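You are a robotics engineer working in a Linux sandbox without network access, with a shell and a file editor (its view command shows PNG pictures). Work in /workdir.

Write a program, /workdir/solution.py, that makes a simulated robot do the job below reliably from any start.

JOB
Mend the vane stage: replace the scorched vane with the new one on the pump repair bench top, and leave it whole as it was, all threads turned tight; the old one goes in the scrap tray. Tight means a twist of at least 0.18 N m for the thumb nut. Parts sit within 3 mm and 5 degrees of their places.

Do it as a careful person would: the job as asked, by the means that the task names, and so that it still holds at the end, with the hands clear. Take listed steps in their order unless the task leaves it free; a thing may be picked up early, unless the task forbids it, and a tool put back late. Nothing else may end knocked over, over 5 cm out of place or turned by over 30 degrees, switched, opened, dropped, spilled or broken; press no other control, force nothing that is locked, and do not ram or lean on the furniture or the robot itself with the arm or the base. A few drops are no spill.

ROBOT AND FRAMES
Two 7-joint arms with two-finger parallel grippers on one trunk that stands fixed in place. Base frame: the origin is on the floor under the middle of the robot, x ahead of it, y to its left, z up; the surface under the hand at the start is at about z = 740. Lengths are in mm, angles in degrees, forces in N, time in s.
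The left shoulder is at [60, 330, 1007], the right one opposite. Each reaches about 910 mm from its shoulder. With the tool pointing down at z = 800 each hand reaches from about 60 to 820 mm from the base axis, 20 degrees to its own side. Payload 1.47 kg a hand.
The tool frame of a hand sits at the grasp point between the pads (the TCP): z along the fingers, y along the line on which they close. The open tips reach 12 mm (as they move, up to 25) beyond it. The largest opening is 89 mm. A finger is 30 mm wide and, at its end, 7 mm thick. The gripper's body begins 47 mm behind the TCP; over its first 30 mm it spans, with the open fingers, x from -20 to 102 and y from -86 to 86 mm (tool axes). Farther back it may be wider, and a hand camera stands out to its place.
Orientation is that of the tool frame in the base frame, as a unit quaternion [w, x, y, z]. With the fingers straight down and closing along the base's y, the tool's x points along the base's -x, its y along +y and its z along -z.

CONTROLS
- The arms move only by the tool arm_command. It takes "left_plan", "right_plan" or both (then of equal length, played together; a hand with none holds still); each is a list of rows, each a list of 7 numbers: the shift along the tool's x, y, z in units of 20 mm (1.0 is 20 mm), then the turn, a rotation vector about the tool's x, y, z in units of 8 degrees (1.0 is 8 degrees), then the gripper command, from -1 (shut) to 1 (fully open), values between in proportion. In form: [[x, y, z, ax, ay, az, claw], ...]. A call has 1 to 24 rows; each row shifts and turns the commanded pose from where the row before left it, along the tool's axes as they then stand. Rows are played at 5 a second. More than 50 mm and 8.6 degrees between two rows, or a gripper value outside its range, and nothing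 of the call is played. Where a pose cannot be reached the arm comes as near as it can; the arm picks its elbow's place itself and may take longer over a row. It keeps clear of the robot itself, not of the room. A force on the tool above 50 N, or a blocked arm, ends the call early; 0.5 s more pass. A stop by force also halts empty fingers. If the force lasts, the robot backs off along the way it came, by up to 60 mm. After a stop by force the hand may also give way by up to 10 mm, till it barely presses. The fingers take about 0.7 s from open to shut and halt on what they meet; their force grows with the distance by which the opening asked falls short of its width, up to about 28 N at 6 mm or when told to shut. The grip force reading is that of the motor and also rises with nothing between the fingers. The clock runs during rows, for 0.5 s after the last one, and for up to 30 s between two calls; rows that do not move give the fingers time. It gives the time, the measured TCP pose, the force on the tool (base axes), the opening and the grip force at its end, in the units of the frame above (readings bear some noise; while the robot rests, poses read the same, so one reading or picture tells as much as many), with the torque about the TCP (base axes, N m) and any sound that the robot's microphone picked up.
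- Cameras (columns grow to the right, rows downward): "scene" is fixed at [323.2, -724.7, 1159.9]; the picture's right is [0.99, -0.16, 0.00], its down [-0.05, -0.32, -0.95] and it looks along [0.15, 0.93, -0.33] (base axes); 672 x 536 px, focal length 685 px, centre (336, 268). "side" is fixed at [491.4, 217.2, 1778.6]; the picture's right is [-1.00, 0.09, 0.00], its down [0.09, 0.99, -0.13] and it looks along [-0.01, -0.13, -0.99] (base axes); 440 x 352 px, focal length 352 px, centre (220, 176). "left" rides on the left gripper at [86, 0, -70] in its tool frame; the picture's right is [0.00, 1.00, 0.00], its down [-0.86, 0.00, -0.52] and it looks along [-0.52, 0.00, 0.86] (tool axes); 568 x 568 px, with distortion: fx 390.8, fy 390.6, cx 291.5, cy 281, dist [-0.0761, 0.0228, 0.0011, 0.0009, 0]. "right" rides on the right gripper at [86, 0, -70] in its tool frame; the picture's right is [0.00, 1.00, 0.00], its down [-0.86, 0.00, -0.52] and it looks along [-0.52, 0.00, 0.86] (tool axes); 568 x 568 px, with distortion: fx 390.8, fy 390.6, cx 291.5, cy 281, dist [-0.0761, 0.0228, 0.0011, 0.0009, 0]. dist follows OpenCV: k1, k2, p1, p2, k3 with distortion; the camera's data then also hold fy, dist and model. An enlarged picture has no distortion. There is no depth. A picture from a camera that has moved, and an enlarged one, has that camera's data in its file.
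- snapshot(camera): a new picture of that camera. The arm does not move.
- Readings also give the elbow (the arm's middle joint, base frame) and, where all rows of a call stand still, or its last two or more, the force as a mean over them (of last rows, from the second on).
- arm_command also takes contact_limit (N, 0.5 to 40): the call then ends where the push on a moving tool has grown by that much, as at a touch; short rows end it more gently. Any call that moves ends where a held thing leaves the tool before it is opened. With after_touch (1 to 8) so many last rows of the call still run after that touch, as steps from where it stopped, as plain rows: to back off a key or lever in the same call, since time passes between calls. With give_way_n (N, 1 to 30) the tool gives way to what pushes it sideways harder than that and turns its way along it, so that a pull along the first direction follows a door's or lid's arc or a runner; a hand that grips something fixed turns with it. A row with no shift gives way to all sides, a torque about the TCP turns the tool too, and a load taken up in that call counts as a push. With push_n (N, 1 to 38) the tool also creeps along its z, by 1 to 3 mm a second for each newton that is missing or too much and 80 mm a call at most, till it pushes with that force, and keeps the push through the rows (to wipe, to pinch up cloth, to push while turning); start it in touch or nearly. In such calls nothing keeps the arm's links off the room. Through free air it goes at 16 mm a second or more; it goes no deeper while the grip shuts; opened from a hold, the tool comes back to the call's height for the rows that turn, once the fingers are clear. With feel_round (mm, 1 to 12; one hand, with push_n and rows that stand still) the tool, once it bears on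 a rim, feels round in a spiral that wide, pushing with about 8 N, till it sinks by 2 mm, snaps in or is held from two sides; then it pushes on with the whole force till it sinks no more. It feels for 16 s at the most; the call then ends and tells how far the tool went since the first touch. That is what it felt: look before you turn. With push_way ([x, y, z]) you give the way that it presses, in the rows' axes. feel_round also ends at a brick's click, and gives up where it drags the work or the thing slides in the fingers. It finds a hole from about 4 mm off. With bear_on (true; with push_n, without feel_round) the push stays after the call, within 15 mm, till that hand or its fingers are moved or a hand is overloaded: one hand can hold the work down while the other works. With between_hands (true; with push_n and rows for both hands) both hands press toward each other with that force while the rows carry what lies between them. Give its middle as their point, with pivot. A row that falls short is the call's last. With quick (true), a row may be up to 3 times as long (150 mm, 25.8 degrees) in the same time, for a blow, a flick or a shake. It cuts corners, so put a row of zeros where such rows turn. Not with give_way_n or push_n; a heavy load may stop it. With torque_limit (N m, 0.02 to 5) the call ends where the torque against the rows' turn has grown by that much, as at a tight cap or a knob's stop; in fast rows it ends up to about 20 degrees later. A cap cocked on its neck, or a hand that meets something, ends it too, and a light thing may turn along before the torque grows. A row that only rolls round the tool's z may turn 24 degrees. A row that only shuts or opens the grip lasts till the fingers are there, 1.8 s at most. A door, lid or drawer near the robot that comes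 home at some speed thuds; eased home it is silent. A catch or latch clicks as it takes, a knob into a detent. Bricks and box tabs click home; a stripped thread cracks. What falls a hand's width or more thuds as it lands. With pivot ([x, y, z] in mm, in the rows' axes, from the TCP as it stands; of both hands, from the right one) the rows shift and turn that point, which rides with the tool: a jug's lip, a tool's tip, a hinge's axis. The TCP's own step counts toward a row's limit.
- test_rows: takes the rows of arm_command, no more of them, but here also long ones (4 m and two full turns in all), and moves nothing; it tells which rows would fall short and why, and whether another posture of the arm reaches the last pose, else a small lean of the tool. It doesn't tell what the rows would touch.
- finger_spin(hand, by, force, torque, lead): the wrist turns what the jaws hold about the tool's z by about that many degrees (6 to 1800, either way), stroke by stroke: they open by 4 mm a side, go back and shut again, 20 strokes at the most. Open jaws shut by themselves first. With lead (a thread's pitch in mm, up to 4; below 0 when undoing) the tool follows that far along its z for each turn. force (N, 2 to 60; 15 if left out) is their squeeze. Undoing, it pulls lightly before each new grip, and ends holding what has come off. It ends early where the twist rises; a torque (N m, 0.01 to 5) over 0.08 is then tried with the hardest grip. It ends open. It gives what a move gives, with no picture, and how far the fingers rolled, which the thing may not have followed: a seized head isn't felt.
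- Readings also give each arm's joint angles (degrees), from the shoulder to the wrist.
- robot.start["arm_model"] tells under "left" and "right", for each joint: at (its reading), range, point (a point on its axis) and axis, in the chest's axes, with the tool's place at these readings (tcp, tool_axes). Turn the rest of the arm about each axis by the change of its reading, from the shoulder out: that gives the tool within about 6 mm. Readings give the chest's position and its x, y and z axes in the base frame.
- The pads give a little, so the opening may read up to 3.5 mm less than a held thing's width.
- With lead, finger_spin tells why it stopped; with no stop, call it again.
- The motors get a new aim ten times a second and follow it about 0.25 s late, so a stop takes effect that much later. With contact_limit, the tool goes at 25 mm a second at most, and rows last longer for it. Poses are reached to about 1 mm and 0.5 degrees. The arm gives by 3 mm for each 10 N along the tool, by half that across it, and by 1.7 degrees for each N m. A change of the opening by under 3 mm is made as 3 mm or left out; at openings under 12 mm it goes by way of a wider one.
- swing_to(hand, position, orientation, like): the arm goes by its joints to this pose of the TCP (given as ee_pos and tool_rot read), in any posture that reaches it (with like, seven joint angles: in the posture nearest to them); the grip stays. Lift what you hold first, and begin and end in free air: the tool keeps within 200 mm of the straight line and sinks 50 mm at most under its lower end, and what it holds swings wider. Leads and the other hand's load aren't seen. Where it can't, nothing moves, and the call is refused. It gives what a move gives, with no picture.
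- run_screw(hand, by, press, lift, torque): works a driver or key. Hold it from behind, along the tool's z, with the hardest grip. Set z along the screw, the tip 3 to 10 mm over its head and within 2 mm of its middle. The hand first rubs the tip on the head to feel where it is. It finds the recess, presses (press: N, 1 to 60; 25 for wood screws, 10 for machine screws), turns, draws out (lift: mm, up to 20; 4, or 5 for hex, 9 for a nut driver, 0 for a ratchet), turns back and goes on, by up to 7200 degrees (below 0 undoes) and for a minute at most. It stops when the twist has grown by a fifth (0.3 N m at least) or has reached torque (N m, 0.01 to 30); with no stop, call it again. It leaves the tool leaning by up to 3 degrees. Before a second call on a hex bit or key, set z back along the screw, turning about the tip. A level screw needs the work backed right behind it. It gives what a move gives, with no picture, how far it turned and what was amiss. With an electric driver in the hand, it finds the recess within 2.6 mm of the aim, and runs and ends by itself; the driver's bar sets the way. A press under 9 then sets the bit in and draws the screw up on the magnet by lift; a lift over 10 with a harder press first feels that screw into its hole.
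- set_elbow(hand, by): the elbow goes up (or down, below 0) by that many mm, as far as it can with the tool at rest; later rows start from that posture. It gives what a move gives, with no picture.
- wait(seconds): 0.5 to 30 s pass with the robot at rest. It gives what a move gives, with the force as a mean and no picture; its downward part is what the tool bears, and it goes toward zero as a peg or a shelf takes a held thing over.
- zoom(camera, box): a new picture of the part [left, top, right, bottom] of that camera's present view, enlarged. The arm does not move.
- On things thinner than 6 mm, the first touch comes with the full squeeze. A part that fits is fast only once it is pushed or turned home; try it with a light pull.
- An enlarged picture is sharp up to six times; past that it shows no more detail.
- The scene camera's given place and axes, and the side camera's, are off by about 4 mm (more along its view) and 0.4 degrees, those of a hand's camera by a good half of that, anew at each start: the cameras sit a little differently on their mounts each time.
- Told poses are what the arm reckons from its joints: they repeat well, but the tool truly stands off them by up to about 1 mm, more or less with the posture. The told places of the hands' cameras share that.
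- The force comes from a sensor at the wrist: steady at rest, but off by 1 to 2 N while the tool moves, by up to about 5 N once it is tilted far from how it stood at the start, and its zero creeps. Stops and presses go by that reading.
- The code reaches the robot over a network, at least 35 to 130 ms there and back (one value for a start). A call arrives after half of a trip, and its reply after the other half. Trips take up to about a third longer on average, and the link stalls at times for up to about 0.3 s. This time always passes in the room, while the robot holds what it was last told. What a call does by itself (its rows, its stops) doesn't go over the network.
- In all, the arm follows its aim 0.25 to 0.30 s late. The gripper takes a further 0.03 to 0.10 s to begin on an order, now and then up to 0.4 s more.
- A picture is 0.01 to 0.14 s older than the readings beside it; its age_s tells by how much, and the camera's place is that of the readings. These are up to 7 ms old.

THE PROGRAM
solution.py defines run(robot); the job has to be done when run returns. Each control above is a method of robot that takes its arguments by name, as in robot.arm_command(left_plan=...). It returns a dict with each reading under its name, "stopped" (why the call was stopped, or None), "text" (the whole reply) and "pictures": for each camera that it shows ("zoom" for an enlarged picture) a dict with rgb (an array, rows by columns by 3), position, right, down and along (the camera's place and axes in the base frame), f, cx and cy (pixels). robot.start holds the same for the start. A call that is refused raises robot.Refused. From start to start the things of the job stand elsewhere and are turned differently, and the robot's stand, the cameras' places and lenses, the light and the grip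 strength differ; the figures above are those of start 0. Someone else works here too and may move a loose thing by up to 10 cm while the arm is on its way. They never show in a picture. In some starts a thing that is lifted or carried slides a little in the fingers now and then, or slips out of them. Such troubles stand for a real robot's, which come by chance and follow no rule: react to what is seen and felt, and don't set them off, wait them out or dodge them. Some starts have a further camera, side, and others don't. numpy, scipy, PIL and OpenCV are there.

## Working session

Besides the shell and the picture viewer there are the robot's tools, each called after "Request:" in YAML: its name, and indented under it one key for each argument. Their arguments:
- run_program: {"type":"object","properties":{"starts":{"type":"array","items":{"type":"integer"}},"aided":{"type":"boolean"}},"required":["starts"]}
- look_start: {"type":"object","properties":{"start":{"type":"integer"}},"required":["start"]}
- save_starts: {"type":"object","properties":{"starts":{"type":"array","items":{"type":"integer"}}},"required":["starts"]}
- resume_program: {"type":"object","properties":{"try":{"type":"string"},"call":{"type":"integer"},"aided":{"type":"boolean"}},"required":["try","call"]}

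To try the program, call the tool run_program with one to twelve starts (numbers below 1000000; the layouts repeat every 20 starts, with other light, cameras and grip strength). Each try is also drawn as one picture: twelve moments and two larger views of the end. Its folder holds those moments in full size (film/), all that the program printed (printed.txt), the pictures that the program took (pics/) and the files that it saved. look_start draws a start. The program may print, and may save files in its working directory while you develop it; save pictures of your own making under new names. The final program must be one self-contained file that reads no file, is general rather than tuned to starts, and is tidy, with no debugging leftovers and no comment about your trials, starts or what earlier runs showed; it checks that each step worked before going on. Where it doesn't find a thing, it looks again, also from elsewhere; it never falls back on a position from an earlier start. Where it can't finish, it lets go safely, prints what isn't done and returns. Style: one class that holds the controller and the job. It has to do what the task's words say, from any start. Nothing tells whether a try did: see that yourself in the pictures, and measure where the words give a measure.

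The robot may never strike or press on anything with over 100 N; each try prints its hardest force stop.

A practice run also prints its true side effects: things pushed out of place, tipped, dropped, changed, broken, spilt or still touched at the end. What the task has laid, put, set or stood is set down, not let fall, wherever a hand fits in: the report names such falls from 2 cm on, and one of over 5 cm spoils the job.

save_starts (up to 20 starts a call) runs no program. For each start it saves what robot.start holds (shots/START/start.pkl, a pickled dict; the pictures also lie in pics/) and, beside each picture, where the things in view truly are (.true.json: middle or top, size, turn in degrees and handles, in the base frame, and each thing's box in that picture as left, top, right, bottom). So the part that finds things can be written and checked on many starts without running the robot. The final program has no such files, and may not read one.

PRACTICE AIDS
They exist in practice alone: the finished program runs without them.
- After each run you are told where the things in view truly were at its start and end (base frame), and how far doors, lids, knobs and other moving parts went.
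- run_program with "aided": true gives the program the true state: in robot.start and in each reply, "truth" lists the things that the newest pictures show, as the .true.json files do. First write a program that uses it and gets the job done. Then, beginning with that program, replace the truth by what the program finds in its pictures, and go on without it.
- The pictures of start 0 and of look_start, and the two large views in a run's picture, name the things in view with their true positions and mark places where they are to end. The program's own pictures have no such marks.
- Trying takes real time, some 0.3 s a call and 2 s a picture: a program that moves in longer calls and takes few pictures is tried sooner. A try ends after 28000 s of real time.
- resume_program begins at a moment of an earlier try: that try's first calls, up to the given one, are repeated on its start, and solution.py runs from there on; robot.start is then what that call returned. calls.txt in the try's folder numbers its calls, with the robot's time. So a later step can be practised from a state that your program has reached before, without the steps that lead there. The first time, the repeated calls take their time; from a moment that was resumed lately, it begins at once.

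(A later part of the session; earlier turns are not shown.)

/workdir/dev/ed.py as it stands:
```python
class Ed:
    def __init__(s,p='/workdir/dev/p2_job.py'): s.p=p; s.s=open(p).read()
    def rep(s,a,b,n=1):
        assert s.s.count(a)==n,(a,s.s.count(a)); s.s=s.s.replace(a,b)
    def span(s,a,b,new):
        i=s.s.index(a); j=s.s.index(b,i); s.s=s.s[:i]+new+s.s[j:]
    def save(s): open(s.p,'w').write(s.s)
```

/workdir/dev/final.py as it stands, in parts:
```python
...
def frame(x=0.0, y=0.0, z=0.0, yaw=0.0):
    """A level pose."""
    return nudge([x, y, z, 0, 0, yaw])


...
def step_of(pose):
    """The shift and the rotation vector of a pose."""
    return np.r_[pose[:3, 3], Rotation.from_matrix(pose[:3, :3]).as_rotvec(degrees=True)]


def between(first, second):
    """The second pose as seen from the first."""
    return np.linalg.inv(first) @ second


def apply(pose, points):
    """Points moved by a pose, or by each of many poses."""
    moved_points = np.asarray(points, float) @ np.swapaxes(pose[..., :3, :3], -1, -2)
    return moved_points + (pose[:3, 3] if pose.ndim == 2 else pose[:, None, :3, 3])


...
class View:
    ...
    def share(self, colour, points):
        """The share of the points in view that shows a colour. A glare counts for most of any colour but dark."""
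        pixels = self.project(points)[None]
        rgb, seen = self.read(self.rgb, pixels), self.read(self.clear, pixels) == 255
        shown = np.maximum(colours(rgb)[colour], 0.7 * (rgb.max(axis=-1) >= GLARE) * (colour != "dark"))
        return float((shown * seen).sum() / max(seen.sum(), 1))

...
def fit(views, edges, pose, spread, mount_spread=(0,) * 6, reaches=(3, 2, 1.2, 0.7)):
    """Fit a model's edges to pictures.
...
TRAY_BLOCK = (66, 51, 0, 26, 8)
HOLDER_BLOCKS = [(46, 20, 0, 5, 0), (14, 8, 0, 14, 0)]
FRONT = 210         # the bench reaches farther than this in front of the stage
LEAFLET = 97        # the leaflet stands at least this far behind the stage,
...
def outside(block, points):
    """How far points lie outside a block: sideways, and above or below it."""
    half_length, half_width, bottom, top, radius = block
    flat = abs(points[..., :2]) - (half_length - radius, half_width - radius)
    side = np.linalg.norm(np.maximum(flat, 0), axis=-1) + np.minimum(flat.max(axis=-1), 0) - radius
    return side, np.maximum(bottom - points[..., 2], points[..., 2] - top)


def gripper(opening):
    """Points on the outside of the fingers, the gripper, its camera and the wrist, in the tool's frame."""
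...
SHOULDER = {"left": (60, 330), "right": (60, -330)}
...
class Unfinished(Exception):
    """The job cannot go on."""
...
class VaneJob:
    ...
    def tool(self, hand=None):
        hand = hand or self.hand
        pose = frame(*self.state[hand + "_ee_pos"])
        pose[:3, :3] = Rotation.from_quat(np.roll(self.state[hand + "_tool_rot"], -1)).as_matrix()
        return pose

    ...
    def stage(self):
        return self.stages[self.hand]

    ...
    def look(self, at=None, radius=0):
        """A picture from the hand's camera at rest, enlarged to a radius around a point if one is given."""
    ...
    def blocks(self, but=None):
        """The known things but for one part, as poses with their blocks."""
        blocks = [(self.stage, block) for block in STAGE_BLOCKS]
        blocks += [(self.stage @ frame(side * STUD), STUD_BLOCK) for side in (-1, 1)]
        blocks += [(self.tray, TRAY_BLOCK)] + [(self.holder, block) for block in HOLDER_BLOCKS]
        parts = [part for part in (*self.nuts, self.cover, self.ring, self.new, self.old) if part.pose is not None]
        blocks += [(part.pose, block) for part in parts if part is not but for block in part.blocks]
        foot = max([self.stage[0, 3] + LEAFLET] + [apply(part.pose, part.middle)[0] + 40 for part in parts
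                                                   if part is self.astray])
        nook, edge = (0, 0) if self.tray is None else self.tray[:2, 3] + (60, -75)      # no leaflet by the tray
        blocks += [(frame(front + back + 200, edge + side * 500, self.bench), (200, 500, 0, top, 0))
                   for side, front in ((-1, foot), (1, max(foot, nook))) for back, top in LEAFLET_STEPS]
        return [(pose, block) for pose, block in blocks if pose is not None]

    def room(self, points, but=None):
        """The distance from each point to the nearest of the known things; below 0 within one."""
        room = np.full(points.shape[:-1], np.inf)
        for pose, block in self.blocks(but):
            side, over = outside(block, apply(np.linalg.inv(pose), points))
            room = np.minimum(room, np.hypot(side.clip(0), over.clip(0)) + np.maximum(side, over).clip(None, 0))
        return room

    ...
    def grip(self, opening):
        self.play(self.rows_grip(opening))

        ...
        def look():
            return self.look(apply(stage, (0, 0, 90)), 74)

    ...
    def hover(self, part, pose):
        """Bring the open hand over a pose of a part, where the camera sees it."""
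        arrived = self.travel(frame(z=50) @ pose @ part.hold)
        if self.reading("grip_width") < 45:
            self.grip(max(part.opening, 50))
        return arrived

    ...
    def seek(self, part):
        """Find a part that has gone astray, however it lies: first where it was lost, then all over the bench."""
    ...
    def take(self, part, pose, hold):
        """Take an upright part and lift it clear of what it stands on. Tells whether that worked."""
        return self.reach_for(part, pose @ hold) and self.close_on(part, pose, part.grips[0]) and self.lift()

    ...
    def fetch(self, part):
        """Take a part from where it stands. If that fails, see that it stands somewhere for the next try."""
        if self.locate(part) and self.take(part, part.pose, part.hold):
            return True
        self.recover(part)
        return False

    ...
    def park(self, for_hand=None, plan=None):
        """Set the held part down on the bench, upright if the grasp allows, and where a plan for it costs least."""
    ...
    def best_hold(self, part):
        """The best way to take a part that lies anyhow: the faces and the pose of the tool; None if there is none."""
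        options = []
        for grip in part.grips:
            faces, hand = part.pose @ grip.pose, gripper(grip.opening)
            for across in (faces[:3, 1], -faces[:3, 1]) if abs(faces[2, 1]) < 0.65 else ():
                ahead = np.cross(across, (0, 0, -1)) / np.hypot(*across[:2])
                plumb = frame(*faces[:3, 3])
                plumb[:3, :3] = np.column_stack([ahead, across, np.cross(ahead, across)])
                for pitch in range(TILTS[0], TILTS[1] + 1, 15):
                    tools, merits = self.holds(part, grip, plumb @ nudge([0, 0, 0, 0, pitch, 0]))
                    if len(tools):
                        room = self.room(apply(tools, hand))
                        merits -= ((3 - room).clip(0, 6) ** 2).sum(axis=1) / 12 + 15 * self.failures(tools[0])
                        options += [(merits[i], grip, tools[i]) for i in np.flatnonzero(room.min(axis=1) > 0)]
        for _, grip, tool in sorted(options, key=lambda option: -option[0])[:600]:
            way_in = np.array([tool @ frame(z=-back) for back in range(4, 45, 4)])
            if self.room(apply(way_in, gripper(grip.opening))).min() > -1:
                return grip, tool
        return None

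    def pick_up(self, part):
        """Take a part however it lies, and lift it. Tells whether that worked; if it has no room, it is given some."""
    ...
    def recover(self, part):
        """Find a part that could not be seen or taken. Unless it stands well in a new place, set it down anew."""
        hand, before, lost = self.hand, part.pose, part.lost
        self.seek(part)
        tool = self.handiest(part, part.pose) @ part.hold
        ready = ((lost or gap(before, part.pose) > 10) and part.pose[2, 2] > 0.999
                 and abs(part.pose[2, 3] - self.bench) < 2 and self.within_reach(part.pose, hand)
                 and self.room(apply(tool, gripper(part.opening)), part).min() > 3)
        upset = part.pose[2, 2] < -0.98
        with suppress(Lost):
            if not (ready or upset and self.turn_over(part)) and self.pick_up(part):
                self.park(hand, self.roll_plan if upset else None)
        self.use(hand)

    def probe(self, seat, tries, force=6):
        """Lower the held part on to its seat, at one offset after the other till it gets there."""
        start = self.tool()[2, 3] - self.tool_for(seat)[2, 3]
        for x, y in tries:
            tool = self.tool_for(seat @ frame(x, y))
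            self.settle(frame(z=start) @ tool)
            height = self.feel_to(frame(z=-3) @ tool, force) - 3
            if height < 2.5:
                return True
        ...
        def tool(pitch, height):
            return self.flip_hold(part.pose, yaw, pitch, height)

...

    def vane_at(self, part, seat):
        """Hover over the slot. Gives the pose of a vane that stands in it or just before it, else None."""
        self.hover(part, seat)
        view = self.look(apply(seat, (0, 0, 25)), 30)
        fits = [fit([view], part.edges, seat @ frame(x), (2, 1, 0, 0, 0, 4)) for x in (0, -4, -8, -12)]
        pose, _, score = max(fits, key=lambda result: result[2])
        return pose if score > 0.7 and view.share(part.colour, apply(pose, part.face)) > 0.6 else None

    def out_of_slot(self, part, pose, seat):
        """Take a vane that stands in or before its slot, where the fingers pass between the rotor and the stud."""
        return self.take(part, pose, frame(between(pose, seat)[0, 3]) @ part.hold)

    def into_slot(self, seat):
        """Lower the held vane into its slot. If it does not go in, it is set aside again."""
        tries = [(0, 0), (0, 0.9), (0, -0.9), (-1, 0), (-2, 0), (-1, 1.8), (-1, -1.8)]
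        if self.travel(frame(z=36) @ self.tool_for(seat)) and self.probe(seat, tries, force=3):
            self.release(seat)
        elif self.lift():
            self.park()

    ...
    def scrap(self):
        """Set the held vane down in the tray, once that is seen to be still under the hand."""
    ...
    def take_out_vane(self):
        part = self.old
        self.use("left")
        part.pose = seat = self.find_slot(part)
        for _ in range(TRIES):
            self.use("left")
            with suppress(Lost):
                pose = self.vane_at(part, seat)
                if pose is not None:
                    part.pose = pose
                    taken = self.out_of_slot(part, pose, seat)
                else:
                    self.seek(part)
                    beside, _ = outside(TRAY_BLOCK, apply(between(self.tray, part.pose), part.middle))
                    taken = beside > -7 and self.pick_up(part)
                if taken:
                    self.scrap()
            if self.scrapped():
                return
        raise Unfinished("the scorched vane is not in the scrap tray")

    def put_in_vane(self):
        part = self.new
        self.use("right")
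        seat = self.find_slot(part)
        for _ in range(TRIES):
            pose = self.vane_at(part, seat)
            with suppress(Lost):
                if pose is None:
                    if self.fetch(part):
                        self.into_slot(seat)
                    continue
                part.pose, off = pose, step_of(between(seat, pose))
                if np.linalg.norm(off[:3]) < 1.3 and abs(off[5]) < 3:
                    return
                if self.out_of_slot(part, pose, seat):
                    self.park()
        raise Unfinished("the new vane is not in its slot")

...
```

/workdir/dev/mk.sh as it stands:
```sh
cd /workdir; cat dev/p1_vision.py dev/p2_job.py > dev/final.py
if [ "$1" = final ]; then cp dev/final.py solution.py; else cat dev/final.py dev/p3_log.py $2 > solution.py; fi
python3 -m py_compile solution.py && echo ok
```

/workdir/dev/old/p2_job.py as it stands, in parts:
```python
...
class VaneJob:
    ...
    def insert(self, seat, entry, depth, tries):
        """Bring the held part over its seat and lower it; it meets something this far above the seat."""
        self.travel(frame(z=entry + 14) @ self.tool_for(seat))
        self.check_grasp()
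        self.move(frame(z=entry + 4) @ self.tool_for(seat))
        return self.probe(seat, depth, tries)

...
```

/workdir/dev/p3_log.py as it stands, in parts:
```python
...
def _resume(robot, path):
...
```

```bash
cd /workdir && cat > /tmp/ed6.py <<'EOF'
import sys; sys.path.insert(0,'/workdir/dev')
from ed import Ed
e=Ed()
e.rep('''FRONT = 210 ''','''BINDER_BLOCK = (150, 50, 0, 320, 0)     # kept clear of, at the far left of the bench
FRONT = 210 ''')
e.rep('''        blocks += [(self.tray, TRAY_BLOCK)] + [(self.holder, block) for block in HOLDER_BLOCKS]
''','''        blocks += [(self.tray, TRAY_BLOCK), (frame(*self.stage[:3, 3]) @ frame(290, 540), BINDER_BLOCK)]
        blocks += [(self.holder, block) for block in HOLDER_BLOCKS]
''')
e.rep('''            if self.room(apply(way_in, gripper(grip.opening))).min() > -1:
''','''            caught = part in (self.old, self.new) and self.room(apply(tool, gripper(0)), part).min() < -1
            if not caught and self.room(apply(way_in, gripper(grip.opening))).min() > -1:
''')
e.span('''                pose = self.vane_at(part, seat)
                if pose is not None:
                    part.pose = pose
                    taken''','''                if taken:
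                    self.scrap()''','''                taken = self.vane_at(part, seat) and self.out_of_slot(part, seat)
                if not taken:
                    self.seek(part)
                    beside, _ = outside(TRAY_BLOCK, apply(between(self.tray, part.pose), part.middle))
                    taken = beside > -7 and self.pick_up(part)
''')
e.span('''            pose = self.vane_at(part, seat)
            with suppress(Lost):
                if pose is None:''','''        raise Unfinished("the new vane is not in its slot")''','''            with suppress(Lost):
                if not self.vane_at(part, seat):
                    if self.fetch(part):
                        self.into_slot(seat)
                    continue
                off = step_of(between(seat, part.pose))
                if np.linalg.norm(off[:3]) < 1.3 and abs(off[5]) < 3:
                    return
                if self.out_of_slot(part, seat):
                    self.park()
                else:
                    self.recover(part)
''')
e.span('''    def vane_at(self, part, seat):''','''    def into_slot(''','''    def vane_at(self, part, seat):
        """Hover over the slot. Tells whether a vane stands in it or just before it, and notes its pose if so."""
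        self.hover(part, seat)
        view = self.look(apply(seat, (0, 0, 25)), 30)
        fits = [fit([view], part.edges, seat @ frame(x), (2, 1, 0, 0, 0, 4)) for x in (0, -4, -8, -12)]
        pose, _, score = max(fits, key=lambda result: result[2])
        there = score > 0.7 and view.share(part.colour, apply(pose, part.face)) > 0.6
        if there:
            part.pose, part.lost = pose, False
        return there

    def out_of_slot(self, part, seat):
        """Take a vane that stands in or before its slot, where the fingers pass between the rotor and the stud."""
        return self.take(part, part.pose, frame(between(part.pose, seat)[0, 3]) @ part.hold)

''')
e.save()
EOF
python3 /tmp/ed6.py; ls runs/048_start77/*.pkl | grep "/s"; awk '$1>470 && $1<490' runs/048_start77/calls.txt | head -3; grep -n "48[0-9]\.[0-9]" runs/048_start77/calls.txt | cut -c1-120 | head
```

```text
runs/048_start77/s0056_undo.pkl
runs/048_start77/s0140_undo.pkl
runs/048_start77/s0180_take_off.pkl
runs/048_start77/s0225_take_off.pkl
runs/048_start77/s0272_take_out_vane.pkl
471 669.0 s arm_command
472 669.8 s arm_command
473 670.6 s arm_command
295:295 480.5 s arm_command
296:296 482.4 s arm_command
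297:297 483.9 s arm_command
298:298 485.5 s arm_command
299:299 486.7 s arm_command
300:300 487.8 s wait
301:301 487.8 s zoom
302:302 488.9 s arm_command
```

```bash
cd /workdir && cat > /tmp/y.py <<'EOF'

def _run(robot):
    job=_resume(robot,'048_start77/s0272'); job.hand='left'; job.aim={h:job.tool(h) for h in SHOULDER}
    job.take_out_vane(); job.put_in_vane()
EOF
sh dev/mk.sh dev /tmp/y.py
```

```text
ok
```

Request:
resume_program:
  try: "048_start77"
  call: 301
  aided: true

```text
start 77: the program ran to its end; ended at 3184 s after 1632 calls; force stops 2, the hardest at 53 N; side effects: none; picture: runs/049_start77/film.png
truly, at the start (base frame, mm): vane middle [506.0, -150.0, 758.0], turned -90.0 degrees; stator ring middle [446.0, 100.0, 801.0], turned -90.0 degrees; end cover middle [446.0, 100.0, 828.0], turned -90.0 degrees; thumb nut middle [446.0, 150.0, 830.0], turned -90.0 degrees; thumb nut middle [446.0, 50.0, 830.0], turned -90.0 degrees; scrap top [609.0, 316.0, 744.0], turned -88.0 degrees; vane stage leaflet middle [718.0, -6.0, 873.0], turned -95.0 degrees; scrap tray middle [609.0, 316.0, 752.0], turned -88.0 degrees
truly, at the end (base frame, mm): vane middle [506.0, -150.0, 758.0], turned -90.0 degrees; stator ring middle [442.0, -25.0, 755.0], turned -144.0 degrees; end cover middle [326.0, 103.0, 752.0], turned -90.0 degrees; thumb nut middle [401.0, 251.0, 747.0], turned 132.0 degrees; thumb nut middle [356.0, -65.0, 747.0], turned -23.0 degrees; scorched vane middle [466.0, 24.0, 762.0], turned 96.0 degrees; scrap top [609.0, 316.0, 744.0], turned -88.0 degrees; ring binder middle [736.0, 640.0, 899.0], turned -90.0 degrees; scrap tray middle [609.0, 316.0, 752.0], turned -88.0 degrees
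3183.8  ! seek Unfinished the scorched vane was not found
3183.8 ! take_out_vane Unfinished the scorched vane was not found
end t 3183.8 real 1592 short 0 unwind 12 lost 0 seek 22
```

```bash
cd /workdir && grep -v "> seek\|scrapped\|UNWIND\|> pick_up" runs/049_start77/log.txt | cut -c1-190 | sed -n 1,75p; grep -n "#" runs/049_start77/log.txt | cut -c1-200
```

```text
 487.8 > take_out_vane left
 496.9   slot_in v1 (<446.0 99.6 740.1 y90.0>,<446.0 99.6 740.1 y-90.0>) = <445.9 99.6 740.1 y90.2> q0.87 s-1.00
 504.8   slot_in v2 (<445.9 99.6 740.1 y90.2>) = <445.6 99.9 740.1 y90.0> q0.88 s-1.00
 504.8  find_slot scorched vane = <445.6 78.5 786.1 y90.0> 
 506.8  vane_at scorched vane <445.6 78.5 786.1 y90.0> = True q0.95 s1.00
 511.5  feel_to <447.2 70.2 837.5 y95.3 t-2.9,31.1> = -0.46  at <446.8 70.6 837.0 y95.0 t-2.9,31.2> F [-0.7, 0.3, 0.1] w 19.6
 516.6   feel_to <449.2 48.5 871.0 y95.3 t-2.9,31.1> = -0.25  at <449.2 49.0 871.6 y95.1 t-2.9,31.1> F [-0.5, 0.2, 0.1] w 20.0
 516.6  close_on scorched vane <446.8 74.4 786.1 y95.3> grip6 = False  at <449.2 49.0 871.6 y95.1 t-2.9,31.1> F [-0.5, 0.2, 0.1] w 20.0
 533.7   likely_points (v4,v5,v6,v7) scorched vane [446.84  74.37 786.1 ] = ([449.84  65.37 794.1 ],[254.84 191.37 762.1 ]) 
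 556.6   pose_in (v8,v9,v10,v11) scorched vane [449.84  65.37 794.1 ] = <448.9 58.7 794.4 y142.7 t-6.6,56.9> q0.81 s-1.00
 556.6   best_hold scorched vane = None 
 556.6   > draw_out left scorched vane
 582.0    feel_to <449.4 60.5 817.5 y-80.0 t0.9,-4.9> = 41.28  at <449.6 60.3 858.8 y-80.1 t0.6,-5.0> F [-0.6, 0.6, 0.3] w 0.0
 584.2    feel_to <449.2 63.8 898.6 y-80.1 t0.6,-5.0> = -0.12  at <448.1 64.4 898.7 y-80.1 t0.6,-5.0> F [-0.5, 0.5, -0.1] w 0.0
 584.2  pick_up = False 
 599.8  vane_at scorched vane <445.6 78.5 786.1 y90.0> = True q0.95 s1.00
 606.2  feel_to <447.4 70.3 837.5 y95.9 t-3.2,31.0> = -0.45  at <447.4 70.0 837.0 y95.5 t-3.0,31.3> F [-0.6, 0.3, 0.0] w 20.3
 611.3   feel_to <449.6 48.6 871.0 y95.9 t-3.2,31.0> = 0.80  at <449.4 48.8 870.2 y95.4 t-3.0,31.3> F [-0.6, 0.6, 0.0] w 20.0
 611.3  close_on scorched vane <447.0 74.2 786.1 y95.9> grip6 = False  at <449.4 48.8 870.2 y95.4 t-3.0,31.3> F [-0.6, 0.6, 0.0] w 20.0
 628.3   likely_points (v13,v14,v15,v16) scorched vane [446.98  74.24 786.1 ] = ([449.98  65.24 794.1 ],[260.98 191.24 762.1 ]) 
 650.8   pose_in (v17,v18,v19,v20) scorched vane [449.98  65.24 794.1 ] = <445.4 87.5 794.4 y-109.9 t6.8,-56.9> q0.81 s-1.00
 650.8   best_hold scorched vane = None 
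 650.8   > draw_out left scorched vane
 676.8    feel_to <445.0 60.5 817.6 y-100.0 t-0.9,-4.9> = 41.16  at <444.7 59.3 858.7 y-100.3 t-1.1,-4.5> F [0.0, 0.5, 0.3] w 0.0
 679.0    feel_to <445.4 62.4 898.6 y-100.3 t-1.1,-4.5> = -0.18  at <445.5 63.1 898.7 y-100.3 t-0.9,-4.5> F [-0.5, 0.1, 0.0] w 0.0
 679.0  pick_up = False 
 688.1  vane_at scorched vane <445.6 78.5 786.1 y90.0> = True q0.98 s1.00
 692.9  feel_to <447.3 70.2 837.5 y95.6 t-3.1,31.1> = -0.65  at <447.9 70.4 836.8 y95.6 t-2.9,31.0> F [-0.7, 0.7, 0.0] w 20.0
 698.1   feel_to <449.4 48.6 871.0 y95.6 t-3.1,31.1> = 0.93  at <449.4 49.5 870.5 y95.6 t-2.9,31.0> F [-0.4, 0.3, 0.1] w 20.0
 698.1  close_on scorched vane <446.9 74.4 786.1 y95.6> grip6 = False  at <449.4 49.5 870.5 y95.6 t-2.9,31.0> F [-0.4, 0.3, 0.1] w 20.0
 715.2   likely_points (v22,v23,v24,v25) scorched vane [446.85  74.38 786.1 ] = ([449.85  65.38 794.1 ],[260.85 191.38 762.1 ]) 
 737.5   pose_in (v26,v27,v28,v29) scorched vane [449.85  65.38 794.1 ] = <448.7 58.7 794.3 y165.9 t-6.3,57.0> q0.80 s-1.00
 737.5   > draw_out left scorched vane
 753.2    feel_to <444.7 59.4 816.8 y80.0 t8.6,48.9> = 30.75  at <444.8 60.0 847.5 y80.3 t8.5,48.6> F [-0.4, 0.3, 0.5] w 0.0
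 755.4    feel_to <438.9 26.0 867.8 y80.3 t8.5,48.6> = -0.66  at <438.7 25.6 868.3 y80.3 t8.5,48.6> F [-0.4, 0.5, 0.4] w 0.0
 755.4  pick_up = False 
 759.5  vane_at scorched vane <445.6 78.5 786.1 y90.0> = True q0.95 s1.00
 764.2  feel_to <447.2 70.3 837.5 y96.0 t-3.2,31.0> = -0.45  at <446.6 69.8 837.0 y96.2 t-3.4,31.2> F [-0.5, 0.1, 0.6] w 20.0
 771.0   feel_to <449.5 48.6 871.0 y96.0 t-3.2,31.0> = -0.21  at <449.6 48.2 871.0 y96.1 t-3.3,31.3> F [-0.5, -0.1, 0.1] w 20.0
 771.0  close_on scorched vane <446.8 74.3 786.1 y96.0> grip6 = False  at <449.6 48.2 871.0 y96.1 t-3.3,31.3> F [-0.5, -0.1, 0.1] w 20.0
 788.0   likely_points (v31,v32,v33,v34) scorched vane [446.82  74.25 786.1 ] = ([449.82  65.25 794.1 ],[257.82 191.25 762.1 ]) 
 810.1   pose_in (v35,v36,v37,v38) scorched vane [449.82  65.25 794.1 ] = <445.5 87.5 794.3 y-166.7 t6.5,-56.9> q0.82 s-1.00
 810.1   best_hold scorched vane = None 
 810.1   > draw_out left scorched vane
 836.4    feel_to <447.7 70.0 820.2 y-80.0 t4.2,-23.8> = 33.31  at <447.7 69.6 853.5 y-80.2 t4.5,-23.5> F [-1.2, 1.3, 0.8] w 0.0
 838.6    feel_to <444.6 86.0 889.8 y-80.2 t4.5,-23.5> = -0.02  at <444.3 86.1 889.8 y-80.2 t4.6,-23.4> F [-0.9, 0.4, 0.2] w 0.0
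 838.6  pick_up = False 
 845.9  vane_at scorched vane <445.6 78.5 786.1 y90.0> = True q0.95 s1.00
 851.6  feel_to <447.2 70.2 837.5 y95.9 t-3.2,31.0> = 0.15  at <447.4 70.5 837.6 y95.6 t-3.5,31.0> F [-0.5, 0.4, 0.3] w 20.0
 857.0   feel_to <449.5 48.6 871.0 y95.9 t-3.2,31.0> = 0.02  at <449.3 48.9 871.2 y95.6 t-3.5,31.0> F [-0.8, 0.6, 0.3] w 20.0
 857.0  close_on scorched vane <446.8 74.3 786.1 y95.9> grip6 = False  at <449.3 48.9 871.2 y95.6 t-3.5,31.0> F [-0.8, 0.6, 0.3] w 20.0
 874.1   likely_points (v40,v41,v42,v43) scorched vane [446.8   74.35 786.1 ] = ([449.8   65.35 794.1 ],[254.8  191.35 762.1 ],[389.8   74.35 770.1 ]) 
 896.4   pose_in (v44,v45,v46,v47) scorched vane [449.8   65.35 794.1 ] = <448.8 58.7 794.8 y108.3 t-6.1,57.0> q0.78 s-1.00
 896.4   best_hold scorched vane = None 
 896.4   > draw_out left scorched vane
 923.1    feel_to <446.8 70.0 821.2 y-100.0 t-4.2,-23.8> = 31.90  at <447.2 70.6 853.1 y-99.7 t-4.4,-23.9> F [-0.7, 0.9, 0.5] w 0.0
 925.3    feel_to <450.3 87.3 889.3 y-99.7 t-4.4,-23.9> = -0.34  at <450.2 87.3 889.7 y-99.7 t-4.4,-23.9> F [-0.7, 0.3, 0.5] w 0.0
 925.3  pick_up = False 
 941.3  vane_at scorched vane <445.6 78.5 786.1 y90.0> = True q0.98 s1.00
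 947.0  feel_to <447.3 70.3 837.5 y96.0 t-3.3,31.0> = -0.15  at <447.5 70.0 837.3 y96.5 t-3.4,30.9> F [-0.3, 0.2, 0.4] w 20.0
 952.3   feel_to <449.6 48.6 871.0 y96.0 t-3.3,31.0> = -0.10  at <450.0 48.6 871.1 y96.4 t-3.3,30.9> F [-0.7, 0.4, -0.1] w 20.0
 952.3  close_on scorched vane <446.9 74.4 786.1 y96.0> grip6 = False  at <450.0 48.6 871.1 y96.4 t-3.3,30.9> F [-0.7, 0.4, -0.1] w 20.0
 969.4   likely_points (v49,v50,v51,v52) scorched vane [446.88  74.39 786.1 ] = ([446.88  68.39 818.1 ],[257.88 191.39 762.1 ]) 
 991.5   pose_in (v53,v54,v55,v56) scorched vane [446.88  68.39 818.1 ] = <448.7 58.8 794.2 y127.0 t-6.3,56.9> q0.82 s-1.00
 991.5   > draw_out left scorched vane
1008.9    feel_to <453.5 62.2 817.3 y-60.0 t2.5,-4.3> = 33.24  at <453.5 62.7 850.5 y-59.8 t2.5,-4.4> F [-1.0, 0.9, 1.3] w 0.0
1011.1    feel_to <451.7 65.7 890.3 y-59.8 t2.5,-4.4> = 0.13  at <451.6 65.8 890.2 y-59.8 t2.5,-4.5> F [-0.3, 0.5, 0.0] w 0.0
1011.1  pick_up = False 
1018.4  vane_at scorched vane <445.6 78.5 786.1 y90.0> = True q0.95 s1.00
1023.7  feel_to <447.3 70.3 837.5 y95.9 t-3.2,31.0> = 0.05  at <447.3 70.0 837.5 y95.6 t-3.2,30.9> F [-0.2, 0.0, 0.5] w 20.3
1029.1   feel_to <449.5 48.6 871.0 y95.9 t-3.2,31.0> = -0.05  at <450.0 48.7 871.1 y95.6 t-3.2,30.9> F [-0.4, 0.0, 0.6] w 20.0
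1029.1  close_on scorched vane <446.9 74.2 786.1 y95.9> grip6 = False  at <450.0 48.7 871.1 y95.6 t-3.2,30.9> F [-0.4, 0.0, 0.6] w 20.0
1046.0   likely_points (v58,v59,v60,v61) scorched vane [446.88  74.2  786.1 ] = ([449.88  65.2  794.1 ],[248.88 194.2  746.1 ]) 
1068.1   pose_in (v62,v63,v64,v65) scorched vane [449.88  65.2  794.1 ] = <448.8 58.8 794.5 y152.3 t-6.3,57.0> q0.79 s-1.00
1068.1   best_hold scorched vane = None 
170:1512.9    # stopped in row 10 (left hand): the force on the to  F [-3.9, 3.8, 3.1] w 0.0 [447.6, 69.3, 832.8] J [27.3, 15.4, -3.3, 122.2, 32.1, 53.7, -119.2]
185:1605.2    # stopped in row 10 (left hand): the force on the to  F [-4.5, 2.5, 4.1] w 0.0 [452.4, 76.9, 832.9] J [38.0, 25.0, -25.9, 116.1, 54.9, 74.6, -141.1]
```

```bash
cd /workdir; cat dev/mk.sh; wc -l dev/p1_vision.py dev/p2_job.py dev/p3_log.py; sed -n 1,420p dev/p2_job.py
```

```text
cd /workdir; cat dev/p1_vision.py dev/p2_job.py > dev/final.py
if [ "$1" = final ]; then cp dev/final.py solution.py; else cat dev/final.py dev/p3_log.py $2 > solution.py; fi
python3 -m py_compile solution.py && echo ok
  385 dev/p1_vision.py
 1363 dev/p2_job.py
  122 dev/p3_log.py
 1870 total

# A block is an upright box with round corners: half length, half width, bottom, top, corner radius.
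STAGE_BLOCKS = [(85, 60, 0, 6, 0), (38, 38, 0, 46, 38), (68, 45, 40, 46, 22), (30, 24, 46, 75, 20)]
STUD_BLOCK = (5, 5, 46, 95, 5)
TRAY_BLOCK = (66, 51, 0, 26, 8)
HOLDER_BLOCKS = [(46, 20, 0, 5, 0), (14, 8, 0, 14, 0)]
BINDER_BLOCK = (150, 50, 0, 320, 0)     # kept clear of, at the far left of the bench
FRONT = 210         # the bench reaches farther than this in front of the stage
LEAFLET = 97        # the leaflet stands at least this far behind the stage,
LEAFLET_STEPS = [(0, 40), (15, 100), (35, 160), (55, 270)]      # and leans back


def outside(block, points):
    """How far points lie outside a block: sideways, and above or below it."""
    half_length, half_width, bottom, top, radius = block
    flat = abs(points[..., :2]) - (half_length - radius, half_width - radius)
    side = np.linalg.norm(np.maximum(flat, 0), axis=-1) + np.minimum(flat.max(axis=-1), 0) - radius
    return side, np.maximum(bottom - points[..., 2], points[..., 2] - top)


def gripper(opening):
    """Points on the outside of the fingers, the gripper, its camera and the wrist, in the tool's frame."""
    half, tip = opening / 2, finger_length(opening)
    layers = [(tip - back, (0, 7 if back < 12 else 10), 5) for back in range(0, 31, 6)]
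    layers += [(tip - 38, (0, 14), 4), (tip - 46, (0, 11, 22), 4), (max(tip - 58, -40), (0, 14, 28, 42), 4)]
    fingers = [box_corners(np.linspace(-15, 15, count), side * (half + np.array(out)), (z,))
               for z, out, count in layers for side in (-1, 1)]
    return np.vstack([*fingers, box_corners((-20, 0, 20), np.linspace(-half - 42, half + 42, 9), (-47,)),
                      box_corners(np.linspace(35, 102, 6), (-22, -7, 7, 22), (-47,)),
                      box_corners((-40, 0, 40), (-55, 0, 55), (-90, -120, -150))])


def apart(poses, distance, count):
    """The first few poses that lie some distance from one another."""
    chosen = []
    for pose in poses:
        if len(chosen) < count and all(gap(pose, other) > distance for other in chosen):
            chosen.append(pose)
    return chosen


def sloped(pitch, roll=0.0):
    """The way down in the frame of a tool whose camera side is raised by a pitch."""
    pitch, roll = np.radians([pitch, roll])
    return np.array([-np.sin(pitch) * np.cos(roll), np.sin(roll), np.cos(pitch) * np.cos(roll)])


def hanging(down, yaw):
    """The tool at the origin with this way down, and with its camera side turned to a yaw."""
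    tool = DOWN @ nudge(np.r_[0, 0, 0, Rotation.align_vectors([(0, 0, 1)], [down])[0].as_rotvec(degrees=True)])
    return frame(yaw=yaw - yaw_of(tool)) @ tool


def corner_hold(x, z, yaw, pitch):
    """The pose of a pitched tool that has the lowest corner of its shut pads at this place."""
    return frame(x, 0, z, yaw) @ DOWN @ nudge([0, 0, 0, 0, pitch, 0]) @ frame(15, 0, -finger_length(6))


# Upright fingers jam between the rotor and the stud, so a vane is held with a corner of the pads.
VANE_HOLDS = (corner_hold(-7.5, 22.4, 0, 33), corner_hold(-3.7, 22.2, 180, 45))
SHOULDER = {"left": (60, 330), "right": (60, -330)}
SHOULDER_HEIGHT, UPPER_ARM, FOREARM = 1007.0, 298.0, 351.0
REACH = 680.0       # from a shoulder, with the tool pointing down
TRUNK = 250.0       # the wrist needs this much room ahead of the robot's middle
BENCH = 740.0       # rough height of the bench top; a touch on the stage gives the exact one
LOOSE = 30.0        # height of the loose things, which may be anywhere on the bench
STUD_TOP = 95.0
PITCH = 1.0
THREAD = 6.0        # how far a nut rises till it is free
STROKE = 238.0      # one turn of the wrist on a nut
TIGHT = 0.30        # twist aimed for, in N m
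TILTS = (-30, 60)   # how far the camera side of the tool can be lowered and raised over the bench
TRIES = 25


@dataclass
class Grip:
    """Two opposite faces of a part."""
    pose: np.ndarray    # in the middle between them, with y across
    width: float
    half: tuple         # of a face, along x and z

    @property
    def opening(self):
        return min(self.width + 10, 89)


@dataclass(eq=False)
class Part:
    name: str
    colour: str
    edges: np.ndarray   # those seen from above while it stands upright
    rims: np.ndarray    # all of them
    face: np.ndarray    # points that show its colour from above
    blocks: list
    grips: list         # the first is for the upright part
    hold: np.ndarray    # pose of the TCP on the upright part
    opening: float      # of the fingers that come for it
    period: int         # the turn after which it is the same again
    totter: float       # the lean from which it falls back on its foot
    seat: np.ndarray    # its place in the stage's frame
    either_way_up: bool = True
    pose: np.ndarray = None     # where it was last seen or left
    lost: bool = False          # it has fallen from there
    places: tuple = ()          # where it has been set down so far

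    @property
    def size(self):
        return max(block[0] for block in self.blocks)

    @property
    def middle(self):
        return np.array([0, 0, self.blocks[0][3] / 2])


def nut(side):
    face = np.vstack([arc(0, 0, 14, 8), arc(0, 0, 9, 12.5), arc(0, 0, 4, 12.5)])[:, :3]
    grips = [Grip(frame(z=7, yaw=yaw), 25.4, (3, 7)) for yaw in range(0, 180, 15)]
    return Part("thumb nut", "yellow", NUT_EDGES, NUT_RIMS, face, [(13, 13, 0, 14, 13)],
                grips + [Grip(nudge([0, 0, 7, 90, 0, 0]), 14, (8, 8))],
                frame(z=27.5) @ DOWN, 36, 15, 35, frame(side * STUD, 0, 83))


def cover():
    grips = [Grip(frame(z=17, yaw=yaw), 25, (3, 7)) for yaw in range(0, 180, 30)]
    grips += [Grip(frame(z=3.5, yaw=yaw), 77.5, (3, 3.5)) for yaw in (-36, -18, 0, 18, 36)]
    return Part("end cover", "white", COVER_EDGES, COVER_RIMS, arc(0, 0, 7, 30)[:, :3],
                [(39, 39, 0, 7, 39), (61, 11, 0, 7, 11), (13, 13, 7, 24, 13)], grips,
                frame(z=35) @ DOWN, 44, 180, 70, frame(z=76), either_way_up=False)


def ring():
    grips = [Grip(frame(z=15, yaw=yaw), 78, (3, 15)) for yaw in (0, -18, 18, -36, 36)]
    return Part("stator ring", "red", RING_EDGES, RING_RIMS, arc(0, 0, 30, 35.5)[:, :3],
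                [(39, 39, 0, 30, 39), (61, 11, 0, 30, 11)], grips,
                frame(z=26) @ DOWN, 89, 180, 40, frame(z=46))


def vane(name, colour, rims):
    grips = [Grip(frame(z=14.5), 6, (9, 14.5)), Grip(frame(z=14.5, yaw=90), 18, (3, 14.5)),
             Grip(nudge([0, 0, 14.5, 90, 0, 0]), 29, (9, 3))]
    return Part(name, colour, VANE_EDGES, rims, box_corners((-6, -3, 0, 3, 6), (-1, 1), (29,)),
                [(9, 3, 0, 29, 0)], grips, VANE_HOLDS[0], 20, 180, 6, frame(-21.4, 0, 46))


class Unfinished(Exception):
    """The job cannot go on."""


class Lost(Exception):
    """The part that was carried has left the fingers."""


class VaneJob:
    """Controls both arms and mends the vane stage."""

    def __init__(self, robot):
        self.robot = robot
        self.state = robot.start
        self.aim = {hand: self.tool(hand) for hand in SHOULDER}
        self.claw = {hand: 1.0 for hand in SHOULDER}
        self.mount = {hand: np.eye(4) for hand in SHOULDER}
        self.pad_offset = dict.fromkeys(SHOULDER, 0.0)      # of the middle between the pads, along the tool's y
        self.stages = {hand: frame(520, 0, BENCH, 90) for hand in SHOULDER}     # as each hand reckons it
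        self.hand = "right"     # the hand at work
        self.held = None        # the part in that hand,
        self.grasp = None       # its pose in the tool's frame
        self.width = None       # and its width between the pads
        self.tray = None
        self.holder = None
        self.astray = None      # the part that was last searched for
        self.failed_holds = []
        self.first_tools = dict(self.aim)
        self.first_views = {hand: View(robot.start["pictures"][hand], np.eye(4), self.tool(hand), 89)
                            for hand in SHOULDER}
        self.nuts, self.cover, self.ring = [nut(-1), nut(1)], cover(), ring()
        self.old = vane("scorched vane", "dark", np.vstack([VANE_RIMS, SCORE_LINES]))
        self.new = vane("new vane", "orange", VANE_RIMS)

    # Readings

    def reading(self, name):
        return self.state[f"{self.hand}_{name}"]

    def tool(self, hand=None):
        hand = hand or self.hand
        pose = frame(*self.state[hand + "_ee_pos"])
        pose[:3, :3] = Rotation.from_quat(np.roll(self.state[hand + "_tool_rot"], -1)).as_matrix()
        return pose

    @property
    def stage(self):
        return self.stages[self.hand]

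    @property
    def bench(self):
        return self.stage[2, 3]

    def bearing(self, pose):
        """The direction of a pose from the shoulder: a tool with this yaw has its wrist in mid range."""
        x, y = pose[:2, 3] - SHOULDER[self.hand]
        return float(np.degrees(np.arctan2(y, x)))

    def wind(self, pose):
        """How far the wrist is turned from mid range with the tool in this pose."""
        lean = 20 if self.hand == "right" else -20
        return wrap(yaw_of(pose) - self.bearing(pose) - lean) + lean

    def wrist_bend(self, tool):
        """How far the tool points below the line of the forearm, as a sine. At 0 the wrist flips over."""
        wrist = apply(tool, (0, 0, -247)) - (*SHOULDER[self.hand], SHOULDER_HEIGHT)
        outward = wrist[:2] / np.linalg.norm(wrist[:2])
        reach = np.linalg.norm(wrist[:2]) + 76 * tool[2, 2]
        span = np.hypot(reach, wrist[2])
        fold = np.arccos(np.clip((FOREARM ** 2 + span ** 2 - UPPER_ARM ** 2) / (2 * FOREARM * span), -1, 1))
        slope = np.arctan2(wrist[2], reach) - fold - np.radians(13)
        return float(tool[:3, 2] @ np.r_[np.sin(slope) * outward, -np.cos(slope)])

    def strain(self, tool):
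        """How awkward a pose of the tool is for the arm."""
        outward = (tool[:2, 3] - SHOULDER[self.hand]) / np.linalg.norm(tool[:2, 3] - SHOULDER[self.hand])
        slant = tool[:2, 2] @ outward
        wrist, wind = apply(tool, (0, 0, -240)), abs(self.wind(tool))
        reach = np.linalg.norm(wrist[:2] - SHOULDER[self.hand])
        return (0.02 * wind + 0.5 * max(wind - 125, 0) + 0.3 * max(reach - REACH, 300 - reach, TRUNK - wrist[0], 0)
                + 60 * max(abs(slant) - 0.5, 0) + 80 * max(0.3 - self.wrist_bend(tool), 0))

    def look(self, at=None, radius=0):
        """A picture from the hand's camera at rest, enlarged to a radius around a point if one is given."""
        self.state = self.robot.wait(seconds=0.5)
        if at is None:
            picture = self.robot.snapshot(camera=self.hand)["pictures"][self.hand]
        else:
            whole, tool = self.first_views[self.hand], self.first_tools[self.hand]
            at = apply(tool @ np.linalg.inv(self.tool()), at)
            size = len(whole.rgb)
            half = min(radius * whole.focal[0] / np.linalg.norm(at - whole.pose[:3, 3]), size / 2)
            middle = np.clip(whole.project(at), half, size - half)
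            box = [int(value) for value in np.r_[middle - half, middle + half]]
            picture = self.robot.zoom(camera=self.hand, box=box)["pictures"]["zoom"]
        return View(picture, self.mount[self.hand], self.tool(), self.reading("grip_width"))

    # What stands where

    def blocks(self, but=None):
        """The known things but for one part, as poses with their blocks."""
        blocks = [(self.stage, block) for block in STAGE_BLOCKS]
        blocks += [(self.stage @ frame(side * STUD), STUD_BLOCK) for side in (-1, 1)]
        blocks += [(self.tray, TRAY_BLOCK), (frame(*self.stage[:3, 3]) @ frame(290, 540), BINDER_BLOCK)]
        blocks += [(self.holder, block) for block in HOLDER_BLOCKS]
        parts = [part for part in (*self.nuts, self.cover, self.ring, self.new, self.old) if part.pose is not None]
        blocks += [(part.pose, block) for part in parts if part is not but for block in part.blocks]
        foot = max([self.stage[0, 3] + LEAFLET] + [apply(part.pose, part.middle)[0] + 40 for part in parts
                                                   if part is self.astray])
        nook, edge = (0, 0) if self.tray is None else self.tray[:2, 3] + (60, -75)      # no leaflet by the tray
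        blocks += [(frame(front + back + 200, edge + side * 500, self.bench), (200, 500, 0, top, 0))
                   for side, front in ((-1, foot), (1, max(foot, nook))) for back, top in LEAFLET_STEPS]
        return [(pose, block) for pose, block in blocks if pose is not None]

    def room(self, points, but=None):
        """The distance from each point to the nearest of the known things; below 0 within one."""
        room = np.full(points.shape[:-1], np.inf)
        for pose, block in self.blocks(but):
            side, over = outside(block, apply(np.linalg.inv(pose), points))
            room = np.minimum(room, np.hypot(side.clip(0), over.clip(0)) + np.maximum(side, over).clip(None, 0))
        return room

    def floor(self, points, margin, but=None):
        """The height of the highest thing within a margin of each point, as seen from above."""
        floor = np.full(points.shape[:-1], self.bench)
        for pose, block in self.blocks(but):
            side, _ = outside(block, apply(np.linalg.inv(frame(*pose[:3, 3], yaw_of(pose))), points))
            floor = np.where(side < margin, np.maximum(floor, pose[2, 3] + block[3]), floor)
        return floor

    def load(self):
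        """Points on the held part, in the tool's frame."""
        return apply(self.grasp, self.held.rims[::3, :3]) if self.held else np.zeros((0, 3))

    # Motion

    def play(self, rows, **limits):
        """Play rows of shift and turn. Tells whether they ran to their end."""
        for first in range(0, len(rows), 24):
            plan = [[float(value) for value in row] for row in rows[first:first + 24]]
            self.state = self.robot.arm_command(**{self.hand + "_plan": plan}, **limits)
            if self.state["stopped"]:
                self.aim[self.hand] = self.tool()
            if self.held and self.reading("grip_width") < self.width - 4.5:
                self.held.pose, self.held.lost, self.held = self.tool() @ self.grasp, True, None
                raise Lost
            if self.state["stopped"]:
                return False
        return True

    def way_to(self, target, pace=30):
        """Poses along a straight line, turning the way which keeps the wrist in its range."""
        start = self.aim[self.hand]
        swing = self.wind(target) + self.bearing(target) - self.wind(start) - self.bearing(start)
        rest = step_of(between(frame(yaw=swing) @ start, target))[3:]
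        shift = target[:3, 3] - start[:3, 3]
        turn = abs(swing) + np.linalg.norm(rest)
        count = int(np.ceil(max(np.linalg.norm(shift) / pace, turn / 8.2, 1)))
        poses = []
        for share in np.linspace(0, 1, count + 1):
            pose = frame(yaw=swing * share) @ start @ nudge(np.r_[0, 0, 0, rest * share])
            pose[:3, 3] = start[:3, 3] + shift * share
            poses.append(pose)
        return poses

    def rows_to(self, target):
        poses = self.way_to(target, 40)
        self.aim[self.hand] = target
        return [self.row(step_of(between(a, b))) for a, b in zip(poses, poses[1:])]

    def rows_round(self, angle, rise=0.0):
        """Rows that only roll the tool, anticlockwise as seen from above."""
        count = int(np.ceil(abs(angle) / 23.9))
        step = np.array([0, 0, -rise, 0, 0, -angle])
        self.aim[self.hand] = self.aim[self.hand] @ nudge(step)
        return [self.row(step / count) for _ in range(count)]

    def rows_grip(self, opening):
        self.claw[self.hand] = float(np.clip(2 * opening / 89 - 1, -1, 1))
        return [self.row(np.zeros(6))]

    def rows_true(self):
        """A row that makes up for most of what the tool stands off its aim."""
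        aim = self.aim[self.hand]
        return [self.row(np.r_[0.7 * (aim[:3, 3] - self.tool()[:3, 3]) @ aim[:3, :3], 0, 0, 0])]

    def row(self, step):
        return np.r_[step[:3] / 20, step[3:] / 8, self.claw[self.hand]]

    def grip(self, opening):
        self.play(self.rows_grip(opening))

    def move(self, target, **limits):
        return self.play(self.rows_to(target), **limits)

    def rise(self, by):
        return self.move(frame(z=by) @ self.aim[self.hand])

    def miss(self):
        """How far the tool stands off its aim. The arm moves in steps of about a millimetre."""
        off = self.tool()[:3, 3] - self.aim[self.hand][:3, 3]
        return float(np.linalg.norm(off * (1, 1, 0.5)))

    def settle(self, target):
        """Go to a pose close by, and correct what the arm leaves over."""
        self.move(target)
        for _ in range(3):
            if self.miss() < 0.65 or np.linalg.norm(self.reading("ft_force")) > 6:
                break
            self.play(self.rows_true())

    def go_over(self, target):
        """Go over what is in the way to a pose, or to the lowest free one above it. Tells whether the arm got there.

        A part is carried no higher than the way asks for.
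        """
        start, way = self.aim[self.hand], np.array(self.way_to(target))
        points = apply(way, np.vstack([gripper(self.reading("grip_width")), self.load()]))
        floor = np.maximum(self.floor(points, 14, self.held), self.bench + LOOSE) + 7
        free = way[:, 2, 3] + (floor - points[..., 2]).max(axis=1)
        wish = np.full(len(way), min(start[2, 3], target[2, 3])) if self.held else way[:, 2, 3]
        heights = np.max([wish, free, np.r_[free[1:], free[-1]], np.r_[free[0], free[:-1]]], axis=0)
        heights[0] = max(heights[0], start[2, 3])
        end = at_height(target, max(target[2, 3], free[-1]))
        rows = [row for pose in [*map(at_height, way, heights), end] for row in self.rows_to(pose)]
        arrived = self.play([row for row in rows if abs(row[:6]).max() > 1e-4])
        off = step_of(between(self.tool(), end))
        if not arrived or np.linalg.norm(off[:3]) > 4 or np.linalg.norm(off[3:]) > 3:
            self.aim[self.hand] = self.tool()
            return False
        return True

    def unwind(self, slack=80):
        """If the upper arm has gone round the shoulder or the wrist has flipped, rise and swing the arm back."""
        side, joints = -np.sign(SHOULDER[self.hand][1]), self.reading("joint angles")
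        if abs(joints[0] - side * self.bearing(self.tool())) < slack and joints[5] > 0:
            return False
        for x, y in ((0, 0), (-60, -60 * side), (-60, 60 * side)):
            if self.tool()[2, 3] < self.bench + 200:
                self.go_over(frame(x, y) @ at_height(self.aim[self.hand], self.bench + 280))
        tool = self.tool()
        turn = np.roll(Rotation.from_matrix(tool[:3, :3]).as_quat(), 1)
        like = np.array([side * self.bearing(tool), 20, 0, 110, 0, 50, -side * self.wind(tool)])
        with suppress(self.robot.Refused):
            if tool[2, 3] > self.bench + 200:
                self.state = self.robot.swing_to(hand=self.hand, position=tool[:3, 3].tolist(),
                                                 orientation=turn.tolist(), like=like.tolist())
        self.aim[self.hand] = self.tool()
        return True

    def travel(self, target):
        """Go over what is in the way to a pose, and see that the arm has a good posture there."""
        if not self.held:
            self.unwind()
        arrived = self.go_over(target)
        if not (arrived and self.held) and self.unwind(80 if arrived else 25):
            arrived = self.go_over(target)
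        return arrived

    def feel_to(self, target, force=5):
        """Go to a pose or to a touch. Tells how far short of the pose the tool has stayed."""
        way = target[:3, 3] - self.tool()[:3, 3]
        way /= np.linalg.norm(way)
        for _ in range(3):
            before = self.tool()[:3, 3]
            if self.move(target, contact_limit=force) or (self.tool()[:3, 3] - before) @ way < 1:
                break
        return float((target[:3, 3] - self.tool()[:3, 3]) @ way)

    def use(self, hand):
        """Go on with this hand, with the other one out of the way."""
        if hand != self.hand:
            self.rest()
            self.hand = hand
```

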